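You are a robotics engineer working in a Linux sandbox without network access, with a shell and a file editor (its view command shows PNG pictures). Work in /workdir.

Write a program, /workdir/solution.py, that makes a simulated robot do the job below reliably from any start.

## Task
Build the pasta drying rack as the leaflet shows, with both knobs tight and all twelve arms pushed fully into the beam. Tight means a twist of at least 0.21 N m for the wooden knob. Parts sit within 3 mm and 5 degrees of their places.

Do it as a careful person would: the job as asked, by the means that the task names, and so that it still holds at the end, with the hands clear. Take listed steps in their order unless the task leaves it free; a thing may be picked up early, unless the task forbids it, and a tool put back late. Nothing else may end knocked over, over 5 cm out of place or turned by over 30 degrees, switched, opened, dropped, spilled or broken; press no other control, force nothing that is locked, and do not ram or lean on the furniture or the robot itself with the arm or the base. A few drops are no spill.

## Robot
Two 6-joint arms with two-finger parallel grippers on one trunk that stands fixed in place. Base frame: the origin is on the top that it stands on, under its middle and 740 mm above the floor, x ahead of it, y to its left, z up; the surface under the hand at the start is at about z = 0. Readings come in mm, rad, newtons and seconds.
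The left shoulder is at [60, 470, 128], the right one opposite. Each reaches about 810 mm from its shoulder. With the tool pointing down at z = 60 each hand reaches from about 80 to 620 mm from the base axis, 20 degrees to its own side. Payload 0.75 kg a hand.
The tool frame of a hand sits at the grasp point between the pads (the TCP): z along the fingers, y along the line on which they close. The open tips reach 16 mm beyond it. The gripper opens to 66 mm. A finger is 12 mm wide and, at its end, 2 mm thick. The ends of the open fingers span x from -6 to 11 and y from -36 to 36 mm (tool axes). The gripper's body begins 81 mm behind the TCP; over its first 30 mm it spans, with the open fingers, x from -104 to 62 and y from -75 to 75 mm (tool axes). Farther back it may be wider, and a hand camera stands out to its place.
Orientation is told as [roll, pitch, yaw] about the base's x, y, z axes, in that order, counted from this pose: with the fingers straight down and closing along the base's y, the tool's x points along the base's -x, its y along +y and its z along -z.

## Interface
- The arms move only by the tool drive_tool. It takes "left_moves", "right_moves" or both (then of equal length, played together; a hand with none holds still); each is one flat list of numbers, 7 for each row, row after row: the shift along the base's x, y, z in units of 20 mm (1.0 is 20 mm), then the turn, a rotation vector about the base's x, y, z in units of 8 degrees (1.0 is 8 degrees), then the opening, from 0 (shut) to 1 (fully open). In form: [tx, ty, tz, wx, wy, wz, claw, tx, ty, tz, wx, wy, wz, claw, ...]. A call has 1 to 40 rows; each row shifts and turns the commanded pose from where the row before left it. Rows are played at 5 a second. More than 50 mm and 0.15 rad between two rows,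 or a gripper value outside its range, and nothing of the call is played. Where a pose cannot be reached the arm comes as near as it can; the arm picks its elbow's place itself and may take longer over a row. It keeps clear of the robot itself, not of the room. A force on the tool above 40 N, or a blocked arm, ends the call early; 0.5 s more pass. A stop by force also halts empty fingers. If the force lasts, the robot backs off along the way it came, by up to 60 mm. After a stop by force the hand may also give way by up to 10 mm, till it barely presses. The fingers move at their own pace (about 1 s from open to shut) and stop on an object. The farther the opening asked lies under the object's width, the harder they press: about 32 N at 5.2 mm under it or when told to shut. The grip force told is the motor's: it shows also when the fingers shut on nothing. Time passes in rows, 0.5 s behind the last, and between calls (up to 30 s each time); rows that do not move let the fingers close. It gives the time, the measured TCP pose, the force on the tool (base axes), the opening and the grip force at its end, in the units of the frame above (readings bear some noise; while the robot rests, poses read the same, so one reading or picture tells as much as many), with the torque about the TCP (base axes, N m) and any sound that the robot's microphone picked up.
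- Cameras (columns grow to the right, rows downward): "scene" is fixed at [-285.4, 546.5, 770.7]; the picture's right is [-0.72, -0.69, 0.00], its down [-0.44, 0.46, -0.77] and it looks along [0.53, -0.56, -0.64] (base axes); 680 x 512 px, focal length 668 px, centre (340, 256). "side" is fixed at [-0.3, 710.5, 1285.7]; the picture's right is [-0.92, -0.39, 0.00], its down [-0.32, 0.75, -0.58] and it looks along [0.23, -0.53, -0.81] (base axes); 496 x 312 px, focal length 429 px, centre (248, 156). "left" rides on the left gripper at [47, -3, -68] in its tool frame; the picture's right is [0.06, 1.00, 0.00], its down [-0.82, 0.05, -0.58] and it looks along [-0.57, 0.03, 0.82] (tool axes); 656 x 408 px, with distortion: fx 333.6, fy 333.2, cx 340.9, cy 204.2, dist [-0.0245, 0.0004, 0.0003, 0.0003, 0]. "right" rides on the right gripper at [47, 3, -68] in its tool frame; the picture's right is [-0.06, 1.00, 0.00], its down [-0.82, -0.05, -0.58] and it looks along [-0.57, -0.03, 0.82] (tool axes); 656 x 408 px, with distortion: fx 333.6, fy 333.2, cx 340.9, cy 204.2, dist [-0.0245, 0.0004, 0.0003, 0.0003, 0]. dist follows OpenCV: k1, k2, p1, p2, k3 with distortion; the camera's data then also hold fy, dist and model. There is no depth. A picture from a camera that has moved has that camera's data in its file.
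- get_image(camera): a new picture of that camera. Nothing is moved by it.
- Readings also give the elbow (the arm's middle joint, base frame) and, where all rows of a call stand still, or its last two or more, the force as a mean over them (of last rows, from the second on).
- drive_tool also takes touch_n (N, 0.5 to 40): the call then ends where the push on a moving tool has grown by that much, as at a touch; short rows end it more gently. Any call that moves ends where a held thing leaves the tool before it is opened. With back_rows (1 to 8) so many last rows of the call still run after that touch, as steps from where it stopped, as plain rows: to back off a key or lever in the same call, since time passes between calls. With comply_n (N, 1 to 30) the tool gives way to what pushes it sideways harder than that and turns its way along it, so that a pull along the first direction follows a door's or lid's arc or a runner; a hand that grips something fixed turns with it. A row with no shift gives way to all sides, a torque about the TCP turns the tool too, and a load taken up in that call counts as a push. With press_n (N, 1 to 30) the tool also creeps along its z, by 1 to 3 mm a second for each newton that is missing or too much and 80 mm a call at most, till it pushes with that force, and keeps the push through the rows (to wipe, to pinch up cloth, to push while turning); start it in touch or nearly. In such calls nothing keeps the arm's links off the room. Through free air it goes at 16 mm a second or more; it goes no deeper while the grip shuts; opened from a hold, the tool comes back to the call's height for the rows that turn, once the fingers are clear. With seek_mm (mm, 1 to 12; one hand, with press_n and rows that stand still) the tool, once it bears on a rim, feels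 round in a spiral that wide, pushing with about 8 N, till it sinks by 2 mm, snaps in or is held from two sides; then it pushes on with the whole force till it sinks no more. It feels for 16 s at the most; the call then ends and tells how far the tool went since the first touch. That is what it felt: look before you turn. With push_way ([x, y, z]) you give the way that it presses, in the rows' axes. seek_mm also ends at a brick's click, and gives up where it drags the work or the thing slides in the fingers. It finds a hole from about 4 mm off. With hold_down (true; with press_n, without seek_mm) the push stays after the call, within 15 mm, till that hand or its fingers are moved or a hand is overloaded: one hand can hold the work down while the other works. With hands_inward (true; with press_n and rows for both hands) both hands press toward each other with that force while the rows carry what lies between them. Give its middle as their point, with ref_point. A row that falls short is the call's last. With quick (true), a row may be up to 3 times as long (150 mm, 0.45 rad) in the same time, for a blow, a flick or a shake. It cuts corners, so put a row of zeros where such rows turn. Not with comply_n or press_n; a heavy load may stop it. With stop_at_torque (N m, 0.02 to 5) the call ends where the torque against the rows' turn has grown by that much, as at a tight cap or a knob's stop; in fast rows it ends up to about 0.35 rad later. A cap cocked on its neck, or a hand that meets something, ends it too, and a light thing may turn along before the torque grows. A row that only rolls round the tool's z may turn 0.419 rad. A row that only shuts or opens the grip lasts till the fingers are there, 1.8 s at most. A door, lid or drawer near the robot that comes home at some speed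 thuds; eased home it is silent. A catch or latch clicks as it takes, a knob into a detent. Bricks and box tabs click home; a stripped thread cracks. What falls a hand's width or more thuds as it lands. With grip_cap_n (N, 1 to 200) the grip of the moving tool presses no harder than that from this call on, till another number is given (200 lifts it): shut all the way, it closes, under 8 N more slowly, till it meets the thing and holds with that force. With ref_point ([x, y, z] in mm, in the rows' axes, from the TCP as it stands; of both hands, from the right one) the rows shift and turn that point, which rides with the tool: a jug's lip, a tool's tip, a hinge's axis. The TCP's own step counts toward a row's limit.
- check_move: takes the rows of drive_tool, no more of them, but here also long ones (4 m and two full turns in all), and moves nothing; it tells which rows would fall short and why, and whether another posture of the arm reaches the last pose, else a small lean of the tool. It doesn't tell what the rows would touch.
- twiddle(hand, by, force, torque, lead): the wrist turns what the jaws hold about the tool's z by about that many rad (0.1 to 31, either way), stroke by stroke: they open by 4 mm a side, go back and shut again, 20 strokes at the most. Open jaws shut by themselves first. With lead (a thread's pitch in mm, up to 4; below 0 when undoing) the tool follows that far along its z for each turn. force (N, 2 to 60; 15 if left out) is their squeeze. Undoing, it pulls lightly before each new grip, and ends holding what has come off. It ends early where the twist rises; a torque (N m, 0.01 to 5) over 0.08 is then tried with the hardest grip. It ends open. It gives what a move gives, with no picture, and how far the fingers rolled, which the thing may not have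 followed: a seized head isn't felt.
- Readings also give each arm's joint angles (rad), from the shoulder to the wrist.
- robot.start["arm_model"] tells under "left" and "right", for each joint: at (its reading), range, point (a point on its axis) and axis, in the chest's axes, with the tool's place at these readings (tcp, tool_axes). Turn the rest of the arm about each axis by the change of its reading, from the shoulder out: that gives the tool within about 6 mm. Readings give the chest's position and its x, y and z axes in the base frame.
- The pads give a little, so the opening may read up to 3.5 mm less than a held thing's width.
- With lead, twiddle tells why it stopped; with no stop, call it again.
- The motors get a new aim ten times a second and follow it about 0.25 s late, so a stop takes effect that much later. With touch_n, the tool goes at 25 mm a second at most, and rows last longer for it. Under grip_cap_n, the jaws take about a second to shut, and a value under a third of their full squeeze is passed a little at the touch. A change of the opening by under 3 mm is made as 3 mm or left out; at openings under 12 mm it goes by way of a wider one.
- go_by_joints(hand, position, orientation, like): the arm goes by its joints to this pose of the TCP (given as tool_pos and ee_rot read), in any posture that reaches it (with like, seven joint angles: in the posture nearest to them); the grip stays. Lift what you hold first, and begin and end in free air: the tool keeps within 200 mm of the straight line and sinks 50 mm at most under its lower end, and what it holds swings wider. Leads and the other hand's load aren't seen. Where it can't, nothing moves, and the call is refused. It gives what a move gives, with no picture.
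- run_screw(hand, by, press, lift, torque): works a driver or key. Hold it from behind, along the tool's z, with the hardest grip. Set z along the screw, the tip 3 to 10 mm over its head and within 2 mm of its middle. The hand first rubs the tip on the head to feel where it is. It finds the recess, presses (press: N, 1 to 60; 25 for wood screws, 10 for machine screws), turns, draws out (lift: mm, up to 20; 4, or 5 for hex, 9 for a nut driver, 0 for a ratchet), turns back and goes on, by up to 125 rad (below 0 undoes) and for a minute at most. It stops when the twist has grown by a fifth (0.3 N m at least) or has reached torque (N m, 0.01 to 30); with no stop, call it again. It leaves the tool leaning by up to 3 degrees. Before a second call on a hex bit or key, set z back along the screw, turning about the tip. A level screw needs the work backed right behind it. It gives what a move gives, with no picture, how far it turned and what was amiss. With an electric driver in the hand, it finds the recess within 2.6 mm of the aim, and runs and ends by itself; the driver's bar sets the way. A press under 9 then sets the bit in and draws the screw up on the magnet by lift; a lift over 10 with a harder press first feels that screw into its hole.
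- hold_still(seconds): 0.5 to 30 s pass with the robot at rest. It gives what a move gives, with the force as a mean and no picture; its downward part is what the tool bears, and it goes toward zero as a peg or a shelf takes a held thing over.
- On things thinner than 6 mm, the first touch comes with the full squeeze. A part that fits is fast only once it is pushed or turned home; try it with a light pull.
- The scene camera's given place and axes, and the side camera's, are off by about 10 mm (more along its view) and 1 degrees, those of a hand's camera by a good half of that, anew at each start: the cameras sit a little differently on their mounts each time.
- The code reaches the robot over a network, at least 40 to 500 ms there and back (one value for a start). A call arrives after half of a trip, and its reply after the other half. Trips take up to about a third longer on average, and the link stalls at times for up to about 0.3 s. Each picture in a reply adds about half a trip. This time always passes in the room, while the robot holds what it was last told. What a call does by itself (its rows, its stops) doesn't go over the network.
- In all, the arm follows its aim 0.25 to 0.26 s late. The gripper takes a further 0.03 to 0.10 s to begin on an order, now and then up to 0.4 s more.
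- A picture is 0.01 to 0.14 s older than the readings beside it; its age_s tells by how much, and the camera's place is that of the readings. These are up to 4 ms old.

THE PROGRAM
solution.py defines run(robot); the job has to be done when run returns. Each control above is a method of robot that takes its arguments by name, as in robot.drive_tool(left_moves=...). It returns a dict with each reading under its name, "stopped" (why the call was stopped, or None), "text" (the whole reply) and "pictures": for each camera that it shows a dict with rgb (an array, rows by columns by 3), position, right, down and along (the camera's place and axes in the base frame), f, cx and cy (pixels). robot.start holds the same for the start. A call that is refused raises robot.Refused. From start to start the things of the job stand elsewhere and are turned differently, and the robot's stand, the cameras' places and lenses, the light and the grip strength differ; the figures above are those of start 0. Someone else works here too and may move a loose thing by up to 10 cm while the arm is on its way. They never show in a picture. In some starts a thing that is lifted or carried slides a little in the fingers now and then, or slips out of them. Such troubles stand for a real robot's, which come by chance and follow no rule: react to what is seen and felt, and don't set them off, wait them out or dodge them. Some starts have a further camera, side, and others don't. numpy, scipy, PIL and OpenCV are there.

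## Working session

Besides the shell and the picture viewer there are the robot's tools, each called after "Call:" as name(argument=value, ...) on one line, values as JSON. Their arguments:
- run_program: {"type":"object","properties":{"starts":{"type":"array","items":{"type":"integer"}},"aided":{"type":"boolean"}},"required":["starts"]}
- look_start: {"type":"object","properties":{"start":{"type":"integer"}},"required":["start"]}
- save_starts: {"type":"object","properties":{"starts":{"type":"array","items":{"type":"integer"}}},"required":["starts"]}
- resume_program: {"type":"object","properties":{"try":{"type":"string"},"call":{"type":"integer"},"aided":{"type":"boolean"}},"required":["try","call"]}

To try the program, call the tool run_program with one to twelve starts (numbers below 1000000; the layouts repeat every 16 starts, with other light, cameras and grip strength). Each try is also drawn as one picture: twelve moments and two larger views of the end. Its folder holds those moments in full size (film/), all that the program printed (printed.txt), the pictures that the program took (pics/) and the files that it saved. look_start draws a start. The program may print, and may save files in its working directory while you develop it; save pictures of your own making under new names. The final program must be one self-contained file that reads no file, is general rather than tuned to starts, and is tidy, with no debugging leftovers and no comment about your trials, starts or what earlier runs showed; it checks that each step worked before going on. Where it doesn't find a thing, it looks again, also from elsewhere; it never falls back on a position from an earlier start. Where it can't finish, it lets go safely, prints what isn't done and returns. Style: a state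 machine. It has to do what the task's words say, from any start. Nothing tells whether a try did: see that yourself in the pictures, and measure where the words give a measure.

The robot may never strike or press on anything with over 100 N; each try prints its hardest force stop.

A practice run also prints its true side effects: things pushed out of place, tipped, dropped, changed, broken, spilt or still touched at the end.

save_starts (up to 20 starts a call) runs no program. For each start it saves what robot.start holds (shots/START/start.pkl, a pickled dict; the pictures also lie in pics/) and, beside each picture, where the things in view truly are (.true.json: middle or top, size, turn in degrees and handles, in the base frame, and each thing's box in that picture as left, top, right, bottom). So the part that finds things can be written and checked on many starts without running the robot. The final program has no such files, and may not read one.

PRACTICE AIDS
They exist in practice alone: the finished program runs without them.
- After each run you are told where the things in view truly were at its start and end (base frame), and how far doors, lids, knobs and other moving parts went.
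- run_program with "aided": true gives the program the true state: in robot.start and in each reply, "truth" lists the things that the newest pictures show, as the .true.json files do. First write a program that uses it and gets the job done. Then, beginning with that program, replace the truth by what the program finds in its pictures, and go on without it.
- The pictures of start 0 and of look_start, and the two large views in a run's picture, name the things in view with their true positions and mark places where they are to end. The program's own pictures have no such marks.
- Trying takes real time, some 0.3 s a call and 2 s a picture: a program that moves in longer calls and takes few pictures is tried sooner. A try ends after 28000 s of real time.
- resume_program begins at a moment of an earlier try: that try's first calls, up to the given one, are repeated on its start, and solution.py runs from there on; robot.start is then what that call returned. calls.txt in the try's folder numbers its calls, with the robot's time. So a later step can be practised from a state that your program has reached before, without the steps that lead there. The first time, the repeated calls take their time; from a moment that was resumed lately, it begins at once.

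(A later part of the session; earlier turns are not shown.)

```bash
cd /workdir && cat src/h_sight.py src/j_plan.py src/k_skills.py
```

```text
from g_room import *  # dev


# ---------------------------------------------------------------- finding and following parts in pictures

SIZES = {'base': (270, 70, 30), 'beam': (270, 40, 26), 'post': (215, 30, 30), 'foot': (160, 30, 30),
         'arm': (150, 10, 24), 'knob': (25, 25, 22)}
DARK_KINDS = ('foot', 'beam')
RESTS = {'base': [shift(z=15)],
         'beam': [shift(z=13), pose(rx(np.pi / 2), (0, 0, 20))],
         'post': [shift(8, 0, 15), pose(rz(np.pi), (-8, 0, 15))],
         'foot': [pose(rx(k * np.pi / 2), (0, 0, 15)) for k in range(4)],
         'arm': [shift(z=19), shift(z=5)],
         'knob': [shift(z=11)]}
FINGER_MASK = np.array([(8.7, 0, 15.9), (8.7, 1.8, 15.9), (18, 22.5, -30.4), (18, 70, -30.4), (-23.5, 70, -44.4),
                        (-23.5, 6.1, -44.4), (-1.5, 0, 15.9)])
FIT_NOISE = spread(0.15, 0.08)
CELL = 2.5   # mm, of the maps that show the table from above


def flat(T, mm, degrees):
    """The covariance, in its own axes, of a thing at T that may have slid and turned on the table."""
    return turned(spread((mm, mm, 0.01), (0.001, 0.001, degrees)), T[:3, :3])


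class Sight(View):
    """A picture together with what is known of the room."""

    def __init__(self, room, name, picture):
        super().__init__(picture)
        self.room, self.belief, self.camera = room, room.belief, room.cameras[name]
        self.name = name  # dev
        self.tones = None
        mask = np.zeros((self.h, self.w), np.uint8)
        back = inv(self.camera.world)
        balls = [(np.linspace((0, 0, 20), (-180, 0, 585), 30), np.r_[50, 45, 40, np.full(27, 30)])]
        for hand in room.hands:
            if hand.camera is self.camera:
                for side in (-1, 1):
                    corners = apply(inv(self.camera.T), (FINGER_MASK + (0, hand.gap / 2, 0)) * (1, side, 1))
                    cv2.fillPoly(mask, [np.round(self.project(corners)).astype(np.int32)], 1)
            else:
                (centres,), radii = hand.balls(hand.q[None], hand.gap)
                balls.append((centres, radii))
        for centres, radii in balls:
            for centre, radius in zip(apply(back, centres), radii):
                if centre[2] > radius:
                    across = unit(np.cross(centre, EX))
                    rim = [centre + 1.05 * radius * rmat(a * unit(centre)) @ across for a in np.arange(10) * np.pi / 5]
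                    cv2.fillConvexPoly(mask, np.round(self.project(np.array(rim))).astype(np.int32), 1)
        self.hidden = cv2.dilate(mask, np.ones((7, 7))) > 0

    # -- following what is known

    def screens(self, shape, T, part=None):
        """The other parts that may hide some of a shape at T."""
        camera = self.camera.world
        points = apply(T, outline_points(shape, inv(T)[:3, 3], self.f, 10.0)[0])
        backs = [(other.shape, inv(other.world) @ camera) for other in self.room.parts if other is not part]
        return [(other, back) for other, back in backs if blocked(other, back[:3, 3], apply(back, points), -6).any()]

    def share(self, shape, T, part=None):
        """How many points of the shape's outline show, and what share of all that is."""
        eye = inv(T)[:3, 3]
        whole = np.count_nonzero(~blocked(shape, eye, outline_points(shape, eye, self.f)[0]))
        count = Outline(self, shape, T).count and Outline(self, shape, T, self.screens(shape, T, part)).count
        return count, count / max(whole, 1)

    def follow(self, part, doubt=None):
        """Takes in where a known part shows. True if it is there, False if not, None if the picture can't tell.

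        `doubt` is a node and a covariance: how that node may have moved since it was last seen."""
        T, J = self.belief.relative(self.camera, part)
        count, share = self.share(part.shape, T, part)
        if count < 12 or (count < 40 and share < 0.5):
            return None
        covariance, screens = J @ self.belief.P @ J.T + 4 * FIT_NOISE, self.screens(part.shape, T, part)
        noise = self.noise(part.kind, T)
        fit = match(self, part.shape, T, covariance, screens)
        steady = fit.support > 0.6 and self.belief.surprise(self.camera, part, fit, noise) < 30
        if doubt is not None:
            node, moved = doubt
            wider = match(self, part.shape, T, covariance + J[:, node.index] @ moved @ J[:, node.index].T, screens)
            if wider.support > 0.7 and (not steady or wider.score > fit.score + 0.03):
                self.belief.loosen(node, moved)
                fit, steady = wider, True
        note('follow', self, part, fit, T, steady, fit is not None and doubt is not None and fit is wider)  # dev
        if steady:
            self.belief.measure(self.camera, part, fit, noise)
        return steady or (False if share > 0.5 else None)

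    def noise(self, kind, T):
        """The errors that all edges of a fitted shape share."""
        ray = T[:3, :3].T @ T[:3, 3]
        blur = 0.3 * norm(ray) / self.f
        covariance, scale = FIT_NOISE + spread(blur, 0), (0.2 + blur) / SIZES.get(kind, [40])[0]
        if kind == 'leaflet':
            covariance = spread(3, 2)
        covariance[:3, :3] += np.outer(ray, ray) * scale ** 2
        return covariance

    def follow_all(self, parts):
        """Follows the parts, those that show best first. Gives those that are not where they were."""
        back = inv(self.camera.world)
        ranked = sorted(parts, key=lambda part: -Outline(self, part.shape, back @ part.world).count)
        return [part for part in ranked if self.follow(part) is False]

    def follow_fingers(self, hand):
        """Takes in where the fingers show to their own camera."""
        hidden, self.hidden = self.hidden, np.zeros_like(self.hidden)
        T, covariance = self.belief.predict(hand.camera, hand.tool)
        fit = match(self, finger_shape(hand.gap), T, covariance + FIT_NOISE)
        self.hidden, self.maps = hidden, {}
        note('fingers', self, hand, fit, T)  # dev
        if fit.support > 0.7:
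            self.belief.measure(hand.camera, hand.tool, fit, spread(0.3, 0.2))

    # -- finding what is not known

    def from_above(self, image, x, y, z):
        """The image's values at points of the room, and whether each of them shows."""
        points = apply(inv(self.camera.world), np.stack(np.broadcast_arrays(x, y, z), -1))
        pixels = self.project(points).astype(np.float32)
        shown = self.shows(pixels.reshape(-1, 2), 1).reshape(pixels.shape[:-1]) & (points[..., 2] > 30)
        return cv2.remap(image, pixels, None, cv2.INTER_LINEAR), shown

    def tone(self):
        """Each pixel's lightness, warmth and yellowness, compared with the table's."""
        if self.tones is None:
            colours = cv2.GaussianBlur(self.smooth, (0, 0), 0.8) + 1
            samples, shown = self.from_above(colours, *np.mgrid[0:620:6, -600:330:6], 0)
            samples = samples[shown] if shown.sum() > 50 else colours[~self.hidden]
            redness = samples[:, 0] / samples[:, 1]
            relative = colours / np.median(samples[redness > 0.88 * np.percentile(redness, 70)], 0)
            light = relative.mean(2)
            self.tones = np.log(light), relative @ [1, 0, -1] / (light + 0.15), relative @ [-0.62, 1, -0.38] / (light + 0.15)
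        return self.tones

    def likeness(self, kind):
        """How much each pixel looks like the wood of this kind of part, from 0 to 1."""
        light, warmth, yellow = self.tone()
        if kind in DARK_KINDS:
            image = np.clip(-yellow / 0.045, -0.3, 1.2)
        else:
            image = (np.clip(yellow / 0.025, -0.5, 1.2) + np.clip(light / 0.45, -0.2, 1)) / 2
        return np.where((warmth > -0.3) & (np.abs(yellow) < 0.2), image, 0).astype(np.float32)

    def silhouette(self, shape, T):
        mask = np.zeros((self.h, self.w), np.uint8)
        points = apply(T, outline_points(shape, inv(T)[:3, 3], self.f)[0])
        points = points[points[:, 2] > 30]
        if len(points) > 2:
            cv2.fillConvexPoly(mask, cv2.convexHull(np.round(self.project(points)).astype(np.int32)), 1)
        return mask

    def unexplained(self, kind):
        """The likeness of all that is not a known thing."""
        image, back = self.likeness(kind), inv(self.camera.world)
        for part in self.room.parts + [self.room.leaflet] * (self.room.leaflet is not None):
            image[cv2.dilate(self.silhouette(part.shape, back @ part.world), np.ones((3, 3))) > 0] = 0
        return image

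    def filled(self, kind, T, image):
        """The share of a part at T that has the colour it should."""
        pixels = self.project(apply(T, SHAPES[kind].balls()[:, :3]))
        u, v = np.round(pixels[self.shows(pixels)]).astype(int).T
        return float((cv2.blur(image, (3, 3))[v, u] > 0.25).mean()) if len(u) else 0.0

    def spill(self, kind, T, image):
        """The share of what lies round a part at T that has the part's colour too."""
        inside = self.silhouette(SHAPES[kind], T)
        ring = (cv2.dilate(inside, np.ones((11, 11))) > cv2.dilate(inside, np.ones((7, 7)))) & ~self.hidden
        return float((cv2.blur(image, (3, 3))[ring] > 0.55 * np.median(image[inside > 0])).mean())

    def find_walls(self):
        """The table ends where its redness does."""
        redness = np.log((self.smooth[..., 0] + 4) / (self.smooth[..., 1] + 4))
        behind = 620 if self.room.leaflet is None else self.room.leaflet.place[0] + 100
        for wall, (x, y) in (('back_wall', np.mgrid[behind:950:2, -600:400:6]),
                             ('right_wall', np.mgrid[-540:-880:-2, 100:640:4][::-1])):
            values, shown = self.from_above(redness, x, y, 0)
            values = cv2.blur(values, (1, 7))
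            drop = (np.clip(values[:-8] - values[8:], -0.15, 0.15) * (shown[:-8] & shown[8:])).mean(1)
            if drop.max() > 0.008:
                setattr(self.room, wall, float((x if wall == 'back_wall' else y)[np.argmax(drop) + 4, 0]))

    def find_leaflet(self):
        """The white sheet that leans behind the kit."""
        light, warmth, _ = self.tone()
        white = ((light > 0.3) & (warmth < -0.28)).astype(np.float32)
        x, y = (v.reshape(-1, 1) for v in np.mgrid[350:750:8, -500:250:8])
        across, up = (v.ravel() for v in np.meshgrid([-235, -195, -100, 0, 100, 195, 235], [-0.1, 0.04, 0.3, 0.6, 0.95, 1.1]))
        inside = (np.abs(across) < 210) & (up > 0) & (up < 1)
        values, shown = self.from_above(white, x + 148.5 * up, y + across, 257 * up + 0 * x)
        votes = ((values - 0.5) * shown) @ np.where(inside, 1.0, -1.0)
        best = np.argmax(votes)
        T = shift(x[best, 0], y[best, 0])
        fit = self.try_pose('leaflet', T, 12, 3)
        if fit.support > 0.55:
            self.room.leaflet = self.enter('leaflet', fit, T)

    def candidates(self, kind, image, most):
        """Poses on the table at which a patch of the part's size and tone shows."""
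        room, (length, width, height) = self.room, SIZES[kind]
        x, y = np.mgrid[-40:room.back_wall + 20:CELL, room.right_wall - 30:room.left_bound + 60:CELL]
        values, shown = self.from_above(image, x, y, height - 6)
        values, middle = values * shown, np.array([x.mean(), y.mean()])
        size = int(np.hypot(*values.shape))
        inner = [int(v / CELL / 2) * 2 + 1 for v in (width, length)]
        outer = [v + 8 for v in inner]
        found = []
        for angle in np.arange(0, np.pi, np.pi if kind == 'knob' else 5 * DEG):
            R = rz(angle)[:2, :2]
            warp = np.column_stack([R[::-1, ::-1], ((np.array(values.shape) - 1) / 2 - R @ [size / 2, size / 2])[::-1]])
            chart = cv2.warpAffine(values, warp, (size, size), flags=cv2.INTER_LINEAR | cv2.WARP_INVERSE_MAP)
            score = (cv2.blur(chart, inner) - cv2.blur(chart, outer)) / (1 - np.prod(inner) / np.prod(outer))
            body, aside = cv2.blur(chart, inner), inner[0] + 2
            score = np.minimum(score, 1.5 * (body - np.maximum(np.roll(body, aside, 1), np.roll(body, -aside, 1))))
            for i, j in zip(*np.nonzero((score > 0.25) & (score == cv2.dilate(score, np.ones((9, 9)))))):
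                found.append((score[i, j], pose(rz(angle), (*(middle + R @ [i - size / 2, j - size / 2] * CELL), 0))))
        kept = []
        for _, T in sorted(found, key=lambda each: -each[0]):
            if len(kept) < most and all((np.abs(between(K, T)[:2]) > (0.6 * length, width + 8)).any() for K in kept):
                kept.append(T)
        return kept

    def try_pose(self, kind, T, mm, degrees):
        """Fits a part that shows near where it would if it rested at T."""
        camera, doubt = self.belief.predict(None, self.camera)
        seen = inv(camera) @ T
        tilt = np.sqrt(np.trace(doubt[3:, 3:]) / 3)
        ray = seen[:3, :3].T @ seen[:3, 3]
        covariance = flat(T, mm, degrees) + spread(0.2, tilt / DEG)
        covariance[:3, :3] += np.outer(ray, ray) * tilt ** 2
        return match(self, SHAPES[kind], seen, covariance, self.screens(SHAPES[kind], seen))

    def enter(self, kind, fit, rest):
        """Makes a newly found part known. It lies as high and as level as the pose `rest`."""
        part = self.belief.add(Part(kind, rest, None), flat(rest, 60, 0.1 if kind == 'knob' else 20) + spread(0.15, 0.05))
        self.belief.measure(self.camera, part, fit, self.noise(kind, fit.T))
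        return part

    def discover(self, kinds, tumbled=False):
        """Looks for the parts of these kinds that are not known yet."""
        for kind in filter(self.room.missing, kinds):
            image = self.unexplained(kind)
            for T in self.candidates(kind, image, self.room.missing(kind) + 3):
                rests = [T @ rest for rest in (RESTS[kind] if tumbled or kind == 'post' else RESTS[kind][:1])]
                fit, rest = max(((self.try_pose(kind, rest, 5, 2.5), rest) for rest in rests), key=lambda each: each[0].score)
                note('candidate', self, kind, fit, rest, image)  # dev
                if self.convincing(kind, fit, image):
                    self.room.parts.append(self.enter(kind, fit, rest))
                    if not self.room.missing(kind):
                        break

    def convincing(self, kind, fit, image):
        """Whether a fit has the edges and the colour of a part, in full view and where nothing else is."""
        centres = apply(self.camera.world @ fit.T, SHAPES[kind].balls()[:, :3])
        return (fit.support > 0.8 and self.filled(kind, fit.T, image) > 0.8 and self.share(SHAPES[kind], fit.T)[1] > 0.85
                and self.spill(kind, fit.T, image) < (0.1 if kind == 'knob' else 0.25)
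                and self.room.obstacles(table=False, fixtures=False).distance(centres, 0.0) > 0)
from i_motion import *  # dev


# ---------------------------------------------------------------- choosing grasps and places

WIDTHS = {'foot': 30, 'post': 30, 'beam': 40, 'knob': 28, 'arm': 10}
SYMMETRIES = {'foot': [pose(rz(k * np.pi)) for k in range(2)],
              'post': [pose(rx(k * np.pi / 2)) for k in range(4)],
              'beam': [pose(rz(k * np.pi) @ rx(j * np.pi)) for k in range(2) for j in range(2)],
              'knob': [pose(rz(k * np.pi / 4)) for k in range(8)],
              'arm': [pose(rz(k * np.pi) @ rx(j * np.pi / 12)) for k in range(2) for j in range(24)]}
STANDOFF = 70.0   # mm from which a hand looks at what it is about to take


class Seat:
    """A part's place in the rack: pose T in the axes of its holder, entered along `way` for `depth` mm."""

    def __init__(self, name, kind, holder, T, way, depth):
        self.name, self.kind, self.holder, self.T, self.way, self.depth = name, kind, holder, T, way, depth
        self.part = None


def seats():
    """The rack's seats in the order of the leaflet."""
    out = [Seat('foot', 'foot', 'base', pose(rz(np.pi / 2), (x, 0, 0)), -EZ, 15) for x in (SLOT_X, -SLOT_X)]
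    out += [Seat('post', 'post', 'base', pose(ry(-np.pi / 2), (x, 0, 115)), -EZ, TENON) for x in (POST_X, -POST_X)]
    out += [Seat('beam', 'beam', 'base', shift(z=228), -EZ, STUD)]
    out += [Seat('knob', 'knob', 'beam', shift(x, 0, 24), -EZ, STUD - 26) for x in (POST_X, -POST_X)]
    out += [Seat('arm', 'arm', 'beam', pose(rz(side * np.pi / 2), (x, side * 80, 0)), -side * EY, 15)
            for side in (1, -1) for x in ARM_XS]
    return out


class Plan:
    """Which hand takes which part, with its tool where in the part's axes, and where the part is to go."""

    def __init__(self, hand, part, grasp, goal, cost):
        self.hand, self.part, self.grasp, self.goal, self.cost = hand, part, grasp, goal, cost


def grasp_at(point, axis, closing, lean, pad):
    """The tool pose that has the spot `pad` mm along its fingers at the point, and leans along the axis."""
    down = np.cross(axis, closing)
    down = -down * np.sign(down[2])
    return pose(frame(np.cos(lean * DEG) * down + np.sin(lean * DEG) * axis, closing), point) @ shift(-3, 0, -pad)


def grasps(kind, T):
    """The ways to take a part that lies at T: tool poses in the part's axes, and what speaks against each."""
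    axis, centre, out = T[:3, 0], T[:3, 3], []
    if kind == 'knob':
        for turn in np.arange(12) * np.pi / 6:
            axis, closing = rz(turn)[:, :2].T
            out += [(grasp_at(centre + EZ, axis, closing, lean, 10) @ shift(3), abs(lean) / 30) for lean in (0, -25, 25, -45, 45)]
    elif kind == 'arm':
        for tip in (axis, -axis):
            closing = unit(np.cross(EZ, tip))
            out += [(grasp_at(centre + 20 * tip, tip, closing, lean, 9), abs(lean - 35) / 30) for lean in (20, 28, 35)]
    else:
        closing = min(T[:3, 1], T[:3, 2], key=lambda v: abs(v[2]))
        point, pad = {'foot': (centre + 9 * EZ, 12), 'post': (centre, 8), 'beam': (centre, 9)}[kind]
        out += [(grasp_at(point, axis, side * closing, lean, pad), (lean / 40) ** 2)
                for side in (1, -1) for lean in range(-50, 51, 10)]
    return inv(T) @ np.array([tool for tool, _ in out]), np.array([cost for _, cost in out])


class Planner:
    """Weighs what the hands can reach. An arm that is idle is taken to make way."""

    def __init__(self, room):
        self.room = room

    def strain(self, hand, tools, aways, solids, gap):
        """The cost of working at each tool pose and of coming from the pose beside it; infinite where that can't be."""
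        q, away = hand.posture(tools), hand.posture(aways)
        free = np.minimum(leeway(q), leeway(away))
        cost = np.where((free > 0) & (np.abs(q - away).max(1) < 0.9), 0.04 / (np.abs(free) + 0.05), np.inf)
        able = np.isfinite(cost)
        if able.any():
            room = np.minimum(self.room.clearance(hand, q[able], solids, gap, other=False),
                              self.room.clearance(hand, away[able], solids, gap, other=False) - 4)
            centres, radii = hand.balls(q[able], gap)
            room[(centres[..., 2] - radii).min(1) < 0] = -1
            cost[able] += np.where(room > 0, 6 / (np.abs(room) + 3), np.inf)
        return cost

    def taking(self, hand, part, T, choices):
        """The cost of each grasp of a part at T."""
        solids = self.room.obstacles([part], table=False)
        return self.strain(hand, T @ choices, T @ choices @ shift(z=-STANDOFF), solids, WIDTHS[part.kind] + 18)

    def fitting(self, hand, part, seat, choices):
        """For each grasp, the cost of bringing the part to the seat, and which way round it then sits."""
        holder, turns = self.room.all(seat.holder)[0].world, np.array(SYMMETRIES[part.kind])
        tools = ((holder @ seat.T @ turns)[None] @ choices[:, None]).reshape(-1, 4, 4)
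        aways = shift(*(holder[:3, :3] @ seat.way * -(seat.depth + 35))) @ tools
        down = -tools[:, 2, 2]
        if part.kind == 'post':
            cost = np.where(down > -0.05, 3 * np.abs(down - 0.45) + 0.8 * (tools[:, 2, 0] < 0), np.inf)
        elif part.kind == 'knob':
            cost = np.where(down > 0.995, 0.0, np.inf)
        elif part.kind == 'arm':
            forward = tools[:, :3, 2] @ (holder[:3, :3] @ seat.way)
            cost = np.where((forward > 0) & (down > 0.45), 2 * tools[:, 2, 1] ** 2, np.inf)
        else:
            cost = np.where(down > 0.5, 0.0, np.inf)
        able = np.isfinite(cost)
        if able.any():
            solids = self.room.obstacles([part, self.room.all(seat.holder)[0]], table=False)
            cost[able] += self.strain(hand, tools[able], aways[able], solids, WIDTHS[part.kind] + 8)
        cost = cost.reshape(len(choices), -1)
        return cost.min(1), seat.T @ turns[cost.argmin(1)]

    def direct(self, part, T, seat):
        """The best plan that takes a part from T to its seat with one hand, if there is any."""
        choices, own = grasps(part.kind, T)
        best = Plan(None, part, None, None, np.inf)
        for hand in self.room.hands:
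            cost = own + self.taking(hand, part, T, choices)
            able = np.nonzero(np.isfinite(cost))[0]
            if len(able):
                more, goals = self.fitting(hand, part, seat, choices[able])
                k = np.argmin(cost[able] + more)
                if cost[able[k]] + more[k] < best.cost:
                    best = Plan(hand, part, choices[able[k]], goals[k], cost[able[k]] + more[k])
        return best

    def spots(self, part, keep_free):
        """Poses at which a part could be laid down, the roomiest and handiest first."""
        T, solids = part.world, self.room.obstacles([part], table=False)
        for shape, where in keep_free:
            solids.part(shape, where)
        grid = np.mgrid[60:500:20, -440:240:20, 0:360:360 if part.kind == 'knob' else 30].reshape(3, -1).T
        spots = np.array([pose(rz(turn * DEG) @ T[:3, :3], (x, y, T[2, 3])) for x, y, turn in grid])
        balls = part.shape.balls()
        centres = balls[:, :3] @ np.swapaxes(spots[:, :3, :3], 1, 2) + spots[:, None, :3, 3]
        room = np.minimum(solids.distance(centres, balls[:, 3]), centres[..., 0].min(1) - 10)
        cost = 30 / np.maximum(room, 1) + norm(grid[:, :2] - (220, -60), axis=1) / 300
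        order = np.argsort(cost)
        return spots[order][room[order] > 14]

    def aside(self, part, seat, keep_free):
        """The best plan that lays a part down out of the way, from where it can be brought to the seat."""
        choices, own = grasps(part.kind, part.world)
        spots, plans = self.spots(part, keep_free), [Plan(None, part, None, None, np.inf)]
        for hand in self.room.hands:
            cost = own + self.taking(hand, part, part.world, choices)
            able = np.argsort(cost)[:min(8, np.isfinite(cost).sum())]
            reached = spots[(leeway(hand.posture(spots[:, None] @ choices[able])) > 0.03).any(1)] if len(able) else []
            for rank in np.unique(np.geomspace(1, len(reached), 40).astype(int)) - 1 if len(reached) else ():
                both = cost[able] + self.taking(hand, part, reached[rank], choices[able])
                if np.isfinite(both.min()):
                    total = both.min() + self.direct(part, reached[rank], seat).cost + 0.05 * np.log(1 + rank)
                    plans.append(Plan(hand, part, choices[able[both.argmin()]], reached[rank], total))
        return min(plans, key=lambda plan: plan.cost)
from j_plan import *  # dev


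# ---------------------------------------------------------------- taking, laying down and fitting parts

class Skills(Body):
    """What the hands can do with a part."""

    def rest(self, hand):
        """Takes an arm out of the other's way."""
        goal = np.array([0.25 if hand.side > 0 else 0.1, -0.45, 1.75, 0, 1.6, 0])
        if travel(hand.q, goal) > 80:
            self.go(hand, goal)

    def look(self, hand, doubted=None):
        """Takes in all that the hand's camera shows. Gives whether the doubted part, which may have moved, is there."""
        sight = self.photograph(hand.name)
        found = None
        if hand.load is not None:
            found = sight.follow(hand.load, (hand.load, turned(spread((5, 0.2, 3), (0.3, 5, 0.3)), hand.load.T[:3, :3])))
        sight.follow_all([part for part in self.room.parts if part not in (doubted, hand.load)
                          and norm(part.place - hand.camera.place) < 330])
        if doubted is not None:
            root = self.room.base if doubted.seat else doubted
            found = sight.follow(doubted, (root, flat(root.world, 5, 3)))
        return found

    def take(self, plan):
        hand, part, width = plan.hand, plan.part, WIDTHS[plan.part.kind]
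        hand.opening = OPEN
        self.go(hand, hand.posture(part.world @ plan.grasp @ shift(z=-STANDOFF)))
        if not self.look(hand, part):
            raise Trouble(f'the {part.kind} is not where it was')
        hand.opening = width + 18
        near = plan.grasp @ shift(z=-30)
        self.glide(hand, part.world @ near)
        self.settle(hand, part.world @ near, 3.0)
        if not self.look(hand, part):
            raise Trouble(f'the {part.kind} is not where it was')
        self.glide(hand, part.world @ plan.grasp @ shift(z=-2), 0.25)
        self.settle(hand, part.world @ plan.grasp, 1.5)
        self.grip(hand, 0)
        if not width - 5 < hand.gap < width + 3:
            raise Trouble(f'the fingers did not close on the {part.kind}')
        off = between(plan.grasp, inv(part.world) @ hand.tool.world) * [1, 0, 1, 0, 1, 0]
        T = inv(plan.grasp @ step(off))
        self.belief.reset(part, T, turned(spread((1, 0.3, 1), (0.5, 1, 0.5)), T[:3, :3]), hand.tool)
        hand.load = part
        self.glide(hand, shift(z=60) @ hand.tool.world)

    def lay_down(self, hand, spot):
        part = hand.load
        self.go(hand, hand.posture(shift(z=55) @ spot @ inv(part.T)))
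        self.look(hand)
        self.glide(hand, shift(z=10) @ spot @ inv(part.T))
        self.settle(hand, shift(z=1) @ spot @ inv(part.T), 2.0, tries=3)
        self.grip(hand, WIDTHS[part.kind] + 18)
        off = between(shift(*spot[:3, 3]), part.world @ pose(spot[:3, :3].T)) * [1, 1, 0, 0, 0, 1]
        T = shift(*spot[:3, 3]) @ step(off) @ pose(spot[:3, :3])
        self.belief.reset(part, T, flat(T, 2, 1.5) + FIT_NOISE)
        hand.load = None
        self.glide(hand, hand.tool.world @ shift(z=-STANDOFF))
        self.look(hand, part)
```

```bash
cd /workdir && for f in dev/build.py dev/harness.py dev/dry.py dev/e4.py dev/e5.py dev/e6.py dev/mont.py dev/notes.py dev/util.py; do echo "=== $f"; cat $f; done
```

```text
=== dev/build.py
"""build.py final | build.py MAIN.py [checkpoint]"""
import sys, glob, re, base64
def source(dev):
    text = '\n\n'.join(open(f).read() for f in sorted(glob.glob('/workdir/src/[a-z]_*.py')))
    lines = [l for l in text.split('\n') if not (l.endswith('# dev') and (not dev or l.startswith('from ')))]
    imports = sorted({l for l in lines if re.match(r'(import|from) ', l)}, key=lambda l: (l.startswith('from'), l))
    body = re.sub(r'\n{4,}', '\n\n\n', '\n'.join(l for l in lines if l not in imports)).strip('\n')
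    return open('/workdir/src/head.txt').read() + '\n'.join(imports) + '\n\n\n' + body + '\n'
if __name__ == '__main__':
    if sys.argv[1] == 'final': text = source(False)
    else:
        text = source(True) + open('/workdir/dev/harness.py').read() + open(sys.argv[1]).read()
        if len(sys.argv) > 2:
            text += '\nRESUME_AT = %d\nRESUME = %r\n' % (int(re.findall(r'c(\d+)\.pkl', sys.argv[2])[0]), base64.b85encode(open(sys.argv[2], 'rb').read()))
        else: text += '\nRESUME_AT = 0\nRESUME = None\n'
    compile(text, 'solution.py', 'exec')
    open('/workdir/solution.py', 'w').write(text); print(len(text.split('\n')), 'lines')
=== dev/harness.py

# ================= dev harness
import pickle, time, sys, io, base64, zlib, traceback, types, os
np.set_printoptions(precision=2, suppress=True, linewidth=200)
class Dev:
    out = None; n = 0; log = []; view = None; im = None; truth = []; save_pics = True
def say(*a):
    if Dev.out is None: Dev.out = open('notes.txt', 'w')
    print(Dev.n, *a, file=Dev.out, flush=True)
def flush_picture():
    if Dev.im is not None and Dev.save_pics:
        cv2.imwrite('v%04d_%s.jpg' % (Dev.at, Dev.view.name), Dev.im[..., ::-1], [cv2.IMWRITE_JPEG_QUALITY, 92])
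    Dev.im = None
def paint(v, fit, good=(0, 255, 0)):
    if Dev.view is not v or Dev.im is None:
        flush_picture(); Dev.view = v; Dev.at = Dev.n
        Dev.im = cv2.resize((255 * (v.rgb / 255.) ** .75).astype(np.uint8), None, fx=1.5, fy=1.5, interpolation=cv2.INTER_CUBIC)
    if fit.count:
        for (u, w), h in zip(v.project(apply(fit.T, fit.outline.points)), fit.hit):
            cv2.circle(Dev.im, (int(round((u + .5) * 1.5 - .5)), int(round((w + .5) * 1.5 - .5))), 1, good if h > .3 else (255, 0, 0), -1)
def six(xi): return '[%.1f %.1f %.1f | %.1f %.1f %.1f]' % (*xi[:3], *(np.asarray(xi[3:]) / DEG))
def note(what, *a):
    if what == 'follow':
        v, part, fit, T, steady, wider = a
        paint(v, fit, (0, 255, 0) if steady else (255, 160, 0))
        say('  follow', v.name, part.kind, part.index.start // 6, 'n%d s%.2f' % (fit.count, fit.support), 'ok' if steady else 'NO', 'WIDER' * bool(wider), six(between(T, fit.T)),
            'chi %.0f' % v.belief.surprise(v.camera, part, fit, v.noise(part.kind, T)) if fit.count else '')
    elif what == 'fingers':
        v, hand, fit, T = a; paint(v, fit, (0, 200, 255))
        say('  fingers', hand.name, 'n%d s%.2f' % (fit.count, fit.support), six(between(T, fit.T)))
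    elif what == 'candidate':
        v, kind, fit, rest, image = a; ok = fit.count and v.convincing(kind, fit, image)
        if ok: paint(v, fit, (255, 255, 255))
        if fit.support > .7: say('  candidate', v.name, kind, rest[:3, 3].round(), 's%.2f fill %.2f spill %.2f share %.2f' % (fit.support, v.filled(kind, fit.T, image), v.spill(kind, fit.T, image), v.share(SHAPES[kind], fit.T)[1]), 'FOUND' * bool(ok))
    elif what == 'settle':
        hand, miss, T = a; say('  settle', hand.name, six(np.r_[T[:3, :3] @ miss[:3], T[:3, :3] @ miss[3:]]))
    elif what == 'checkpoint': checkpoint(*a)
    else: say(what, *a)
class Pick(pickle.Pickler):
    def persistent_id(s, o):
        if isinstance(o, Rec): return 'robot'
        if isinstance(o, (type, types.FunctionType)) and globals().get(o.__name__) is o and o.__module__ == Dev.__module__: return o.__name__
def checkpoint(job, tag=''):
    b = io.BytesIO(); Pick(b, 1).dump(job)
    open('c%04d.pkl' % Dev.n, 'wb').write(zlib.compress(b.getvalue()))
def restore(blob, robot):
    class Un(pickle.Unpickler):
        def persistent_load(s, k): return robot if k == 'robot' else globals()[k]
    return Un(io.BytesIO(zlib.decompress(blob))).load()
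class Rec:
    def __init__(s, robot):
        s.robot = robot; s.start = robot.start; s.Refused = robot.Refused; s.add('start', {}, robot.start)
    def add(s, n, kw, r):
        e = {k: v for k, v in r.items() if k != 'pictures'}
        e['pictures'] = {c: dict(p, rgb=None) for c, p in r.get('pictures', {}).items()}
        Dev.log.append((Dev.n, n, kw, e))
        if r.get('truth'): Dev.truth = r['truth']
    def __getattr__(s, n):
        def f(**kw):
            Dev.n += 1
            r = getattr(s.robot, n)(**kw); s.add(n, kw, r)
            if n == 'get_image': say('picture', kw['camera']); return r
            hs = [h for h in ('left', 'right') if h + '_moves' in kw or kw.get('hand') == h]
            extra = [l for l in r['text'].split('\n') if not l.startswith(('left_', 'right_', 'clock', 'chest', 'truth')) and 'joints allow' not in l]
            say(n, {k: (len(v) // 7 if 'moves' in k else np.round(v, 2).tolist() if isinstance(v, (list, float)) else v) for k, v in kw.items()}, 't%.1f' % r['clock'],
                *['p%s F%s M%s gap%.1f' % (r[h + '_tool_pos'], r[h + '_ft_force'], r[h + '_torque'], r[h + '_finger_gap']) for h in hs], ' / '.join(extra)[:600])
            return r
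        return f
def run(robot):
    Dev.n = RESUME_AT
    robot = Rec(robot); t = time.time()
    try:
        main(robot, restore(base64.b85decode(RESUME), robot) if RESUME else None)
    except Exception:
        say(traceback.format_exc()); print(traceback.format_exc()[-700:])
    finally:
        flush_picture(); pickle.dump(Dev.log, open('log.pkl', 'wb'))
        print('calls', Dev.n, 'real %.0f s, cpu %.0f s' % (time.time() - t, time.process_time()))
=== dev/dry.py
"""Runs solution.py against a kinematic stand-in (start pictures only) to catch plain bugs."""
import sys, os, pickle, runpy, numpy as np, kin
from scipy.spatial.transform import Rotation as Rot
class Dry:
    class Refused(Exception): pass
    def __init__(s, st):
        s.start = st; s.was = {}; s.T = {h: kin.read_pose(st, h) for h in kin.SH}; s.gap = {h: st[h + '_finger_gap'] for h in kin.SH}; s.t = 0
    def reply(s):
        r = dict(s.start, stopped=None, text='', pictures={}, clock=s.t)
        for h, T in s.T.items():
            q = kin.ik(h, T)[0] * kin.SG[h]
            r.update({h + '_tool_pos': T[:3, 3].round(1).tolist(), h + '_ee_rot': Rot.from_matrix(T[:3, :3] @ kin.DOWN).as_euler('xyz'), h + '_joint angles': np.insert(q, 2, 0), h + '_finger_gap': s.gap[h]})
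        return r
    def drive_tool(s, **kw):
        for h in kin.SH:
            rows = np.reshape(kw.get(h + '_moves', []), (-1, 7)); assert len(rows) <= 40
            for r in rows:
                assert np.linalg.norm(r[:3]) <= 2.5 and np.linalg.norm(r[3:6]) * np.radians(8) <= .15, r
                s.T[h] = kin.pose(kin.rmat(r[3:6] * np.radians(8)) @ s.T[h][:3, :3], s.T[h][:3, 3] + 20 * r[:3]); s.gap[h] = 66 * r[6] if r[6] else (s.gap[h] - 19 if s.was.get(h) else s.gap[h]); s.was[h] = r[6]; s.t += .2
        s.t += .6
        return s.reply()
    def get_image(s, camera): return {'pictures': {camera: s.start['pictures'][camera]}}
    def __getattr__(s, n): return lambda **kw: s.reply()
os.makedirs('/workdir/tmp/dry', exist_ok=True); os.chdir('/workdir/tmp/dry'); os.system('rm -f *')
g = {'__name__': 'sol'}; exec(compile(open('/workdir/solution.py').read(), '/workdir/solution.py', 'exec'), g)
st = pickle.load(open(f'/workdir/shots/{sys.argv[1]}/start.pkl', 'rb'))
if len(sys.argv) > 2:
    st.update({k: v for k, v in [e for n, c, kw, e in pickle.load(open(f'/workdir/runs/{sys.argv[2]}/log.pkl', 'rb')) if n <= g['RESUME_AT'] and 'clock' in e][-1].items() if k != 'pictures'})
g['Sight'].follow = lambda *a, **k: True
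g['run'](Dry(st))
=== dev/e4.py
def survey(b):
    room = b.room; L, R = room.hands; st = b.robot.start
    v = Sight(room, 'scene', st['pictures']['scene'])
    v.find_leaflet(); v.discover(['base', 'beam', 'post', 'foot']); v.find_walls()
    for h in room.hands:
        Sight(room, h.name, st['pictures'][h.name]).follow_fingers(h)
    def look(h, p, d, **k):
        q = b.vantage(h, np.array(p, float), d, **k)
        if q is None: say('no vantage', p); return
        b.go(h, q); v = b.photograph(h.name); v.follow_fingers(h); v.follow_all(room.parts); v.discover(COUNTS)
        say('state', h.name, h.linkage.offsets / DEG, [len(room.all(k)) for k in COUNTS])
    R.opening = L.opening = 30
    look(R, room.base.place, 300); R.opening = OPEN; look(R, room.base.place, 260, unlike=R.q)
    for p in ((170, -250, 0), (330, -530, 0), (560, -480, 0)): look(R, p, 350)
    b.go(R, R.posture(pose(ry(np.pi), (300, -430, 260))))
    look(L, (330, -20, 0), 330); L.opening = OPEN; look(L, (330, 40, 0), 300, unlike=L.q)
    for p in ((380, 220, 0), (600, 220, 0), (130, 130, 0)): look(L, p, 350)
    v.find_walls(); say('walls', room.back_wall, room.right_wall, room.leaflet.place)
    return look
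def main(robot, b):
    b = Body(robot); room = b.room; L, R = room.hands
    look = survey(b)
    b.go(L, L.posture(pose(ry(np.pi), (250, 330, 260))))
    b.photograph('scene').follow_all(room.parts)
    for p in room.parts: say(p.kind, p.place, heading(p.world) / DEG)
    checkpoint(b)
    k = min(room.all('knob'), key=lambda p: p.place[0])
    look(R, k.place, 130, way=unit([1, 0, -1])); look(R, k.place, 130, way=unit([0, 1, -.7]))
    a = sorted([p for p in room.all('arm') if p.place[1] < 0], key=lambda p: p.place[0])[2]
    look(R, a.place, 140, way=unit([1, -.5, -1]))
    b.go(R, R.posture(pose(ry(np.pi), (300, -200, 200))))
    for w in ([0, -1, -.1], [.8, -1, 0]):
        look(L, R.tool.place + [0, 0, 100], 300, way=unit(w))
=== dev/e5.py
def fit(b, plan, seat, press=10, seek=4, off=(0, 0, 0)):
    hand, part = plan.hand, plan.part; holder = b.room.all(seat.holder)[0]
    def at(d): return shift(*off) @ holder.world @ shift(*(-seat.way * d)) @ plan.goal @ inv(part.T)
    def where(tag):
        xi = between(holder.world @ plan.goal, part.world); R = plan.goal[:3, :3]; say('WHERE', tag, six(np.r_[R @ xi[:3], R @ xi[3:]]))
    b.go(hand, hand.posture(at(seat.depth + 35))); b.look(hand, holder); where('hover')
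    b.glide(hand, at(seat.depth + 20)); b.settle(hand, at(seat.depth + 18), 1.5); b.look(hand, holder); where('near')
    b.glide(hand, at(seat.depth + 6), .2); where('glide')
    b.settle(hand, at(seat.depth + 3), 1.0); b.look(hand, holder); where('entry')
    way = (holder.world[:3, :3] @ seat.way).tolist()
    b.drive(hand, [hand.row()] * 10, press_n=press, push_way=way, **({'seek_mm': seek} if seek else {})); where('pressed')
    b.call('hold_still', seconds=1); b.look(hand, holder); where('after')
    b.grip(hand, WIDTHS[part.kind] + 14); where('open')
    b.belief.reset(part, inv(holder.world) @ part.world, spread(4, 1.5), holder); hand.load = None; part.seat = seat; seat.part = part
    b.look(hand); where('released')
    b.glide(hand, hand.tool.world @ shift(z=-60)); b.look(hand); where('left')
def main(robot, b):
    b.__class__ = Skills; room = b.room; L, R = room.hands; P = Planner(room); S = seats()
    free = [(SHAPES['foot'], room.base.world @ s.T) for s in S[:2]]
    for i, seat in enumerate(S[:2]):
        for part in room.parts:
            so = Solids(); so.part(*free[i]); bl = part.balls(part.world)
            if part.kind != 'base' and not part.seat and so.distance(bl[:, :3], bl[:, 3]) < 3:
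                pl = P.aside(part, [s for s in S if s.kind == part.kind][0], free); say('ASIDE', part.kind, pl.hand.name, pl.goal[:3, 3], pl.cost)
                b.rest(room.other(pl.hand)); b.take(pl); b.lay_down(pl.hand, pl.goal)
        pl = min((P.direct(p, p.world, seat) for p in room.all('foot') if not p.seat), key=lambda p: p.cost); say('PLAN', pl.hand.name, pl.cost)
        b.rest(room.other(pl.hand)); b.take(pl); b.S = S; b.pl = pl; checkpoint(b)
        fit(b, pl, seat, seek=(0, 4)[i]); checkpoint(b)
=== dev/e6.py
def taps(b, plan, seat, offs, tip, force=4, deep=4):
    hand, part = plan.hand, plan.part; holder = b.room.all(seat.holder)[0]
    u = EX; v = np.cross(u, seat.way)
    def at(d, o): return holder.world @ shift(*(-seat.way * (seat.depth + d) + o[0] * u + o[1] * v)) @ plan.goal @ inv(part.T)
    def where():
        t = shift(*apply(inv(plan.goal) @ seat.T, tip))
        xi = between(holder.world @ plan.goal @ t, part.world @ t); R = plan.goal[:3, :3]; return six(np.r_[R @ xi[:3], R @ xi[3:]])
    b.go(hand, hand.posture(at(35, (0, 0)))); b.look(hand, holder)
    b.glide(hand, at(15, (0, 0))); b.settle(hand, at(15, (0, 0)), 2); b.look(hand, holder)
    for o in offs:
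        b.glide(hand, at(7, o), .2); b.settle(hand, at(4, o), 1.0, tries=2); b.settle(hand, at(2.5, o), 0, tries=1); w0 = where(); H = holder.world
        pt = apply(part.T @ inv(plan.goal) @ seat.T, tip); way = holder.world[:3, :3] @ seat.way
        b.press(hand, at(-2, o), 0 * way, pt, .03); w1 = where()
        b.press(hand, at(-2, o), force * way, pt, .05); b.look(hand, holder)
        say('TAP', o, w0, w1, where(), 'F', hand.force, 'moved', six(between(H, holder.world)))
        b.press(hand, at(12, o), speed=.2); b.look(hand, holder)
def main(robot, b):
    for h in b.room.hands: h.course = h.q; h.push = np.zeros(6)
    taps(b, b.pl, b.S[0], [(0, 2), (0, -2), (2, 0), (-2, 0), (0, 1), (0, -1), (1, 0), (-1, 0), (0, 0), (0, 0), (0, .5), (0, -.5), (.5, 0), (-.5, 0)], (0, 0, -7))
=== dev/mont.py
import sys,glob
from PIL import Image, ImageDraw
def mont(files,out,cols=3,scale=1.0,rot=False):
    ims=[Image.open(f).convert('RGB') if isinstance(f,str) else Image.fromarray(f) for f in files]
    if rot: ims=[i.rotate(180) for i in ims]
    ims=[i.resize((int(i.width*scale),int(i.height*scale)),Image.LANCZOS) for i in ims]
    w=max(i.width for i in ims);h=max(i.height for i in ims)
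    W=Image.new('RGB',(w*min(cols,len(ims)),h*((len(ims)+cols-1)//cols)))
    for k,i in enumerate(ims):
        if isinstance(files[k],str): ImageDraw.Draw(i).text((3,3),files[k].split('/')[-1],fill=(255,255,0))
        W.paste(i,((k%cols)*w,(k//cols)*h))
    W.save(out)
if __name__=='__main__':
    mont(sys.argv[4:],sys.argv[1],int(sys.argv[2]),abs(float(sys.argv[3])),float(sys.argv[3])<0)
=== dev/notes.py
import builtins
def note(*a): pass
builtins.note=note
=== dev/util.py
import sys, pickle, time
sys.path.insert(0,'/workdir/src')
from c_match import *
import kin
from mont import mont
np.set_printoptions(precision=2,suppress=True,linewidth=170)
def load(path):
    L=pickle.load(open(path,'rb')); out=[]; last=None
    for n,kw,e,dt in L:
        if 'left_tool_pos' in e: last=e
        for c,p in e['pictures'].items():
            out.append((c,p,last))
    return L,out
def mkview(p):
    return View(dict(p,rgb=cv2.imdecode(p['rgb'],1)) if p['rgb'].ndim!=3 else p)
def truth_poses(tr):
    out=[]
    for t in tr:
        k={'rack base':'base','cross foot':'foot','rack post':'post','rack beam':'beam','drying arm':'arm'}[t['name']]
        y=t['yaw']+(90 if k in('base','post','beam') else 0)
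        T=pose(rz(y*DEG),t['centre'])
        if k=='post': T=T@shift(-(STUD-TENON)/2)
        out.append((k,T))
    return out
def draw(view,items,scale=1,base=None):
    im=cv2.resize(view.rgb,None,fx=scale,fy=scale,interpolation=cv2.INTER_CUBIC) if base is None else base
    for px,col in items:
        for i,(u,v) in enumerate(px):
            c=col[i] if isinstance(col,list) else col
            cv2.circle(im,(int(round((u+.5)*scale-.5)),int(round((v+.5)*scale-.5))),0 if scale<2 else 1,c,-1)
    return im
def fitpts(view,f):
    return (view.project(apply(f.T,f.outline.points)),[(0,255,0) if h>.3 else (255,0,0) for h in f.hit])
```

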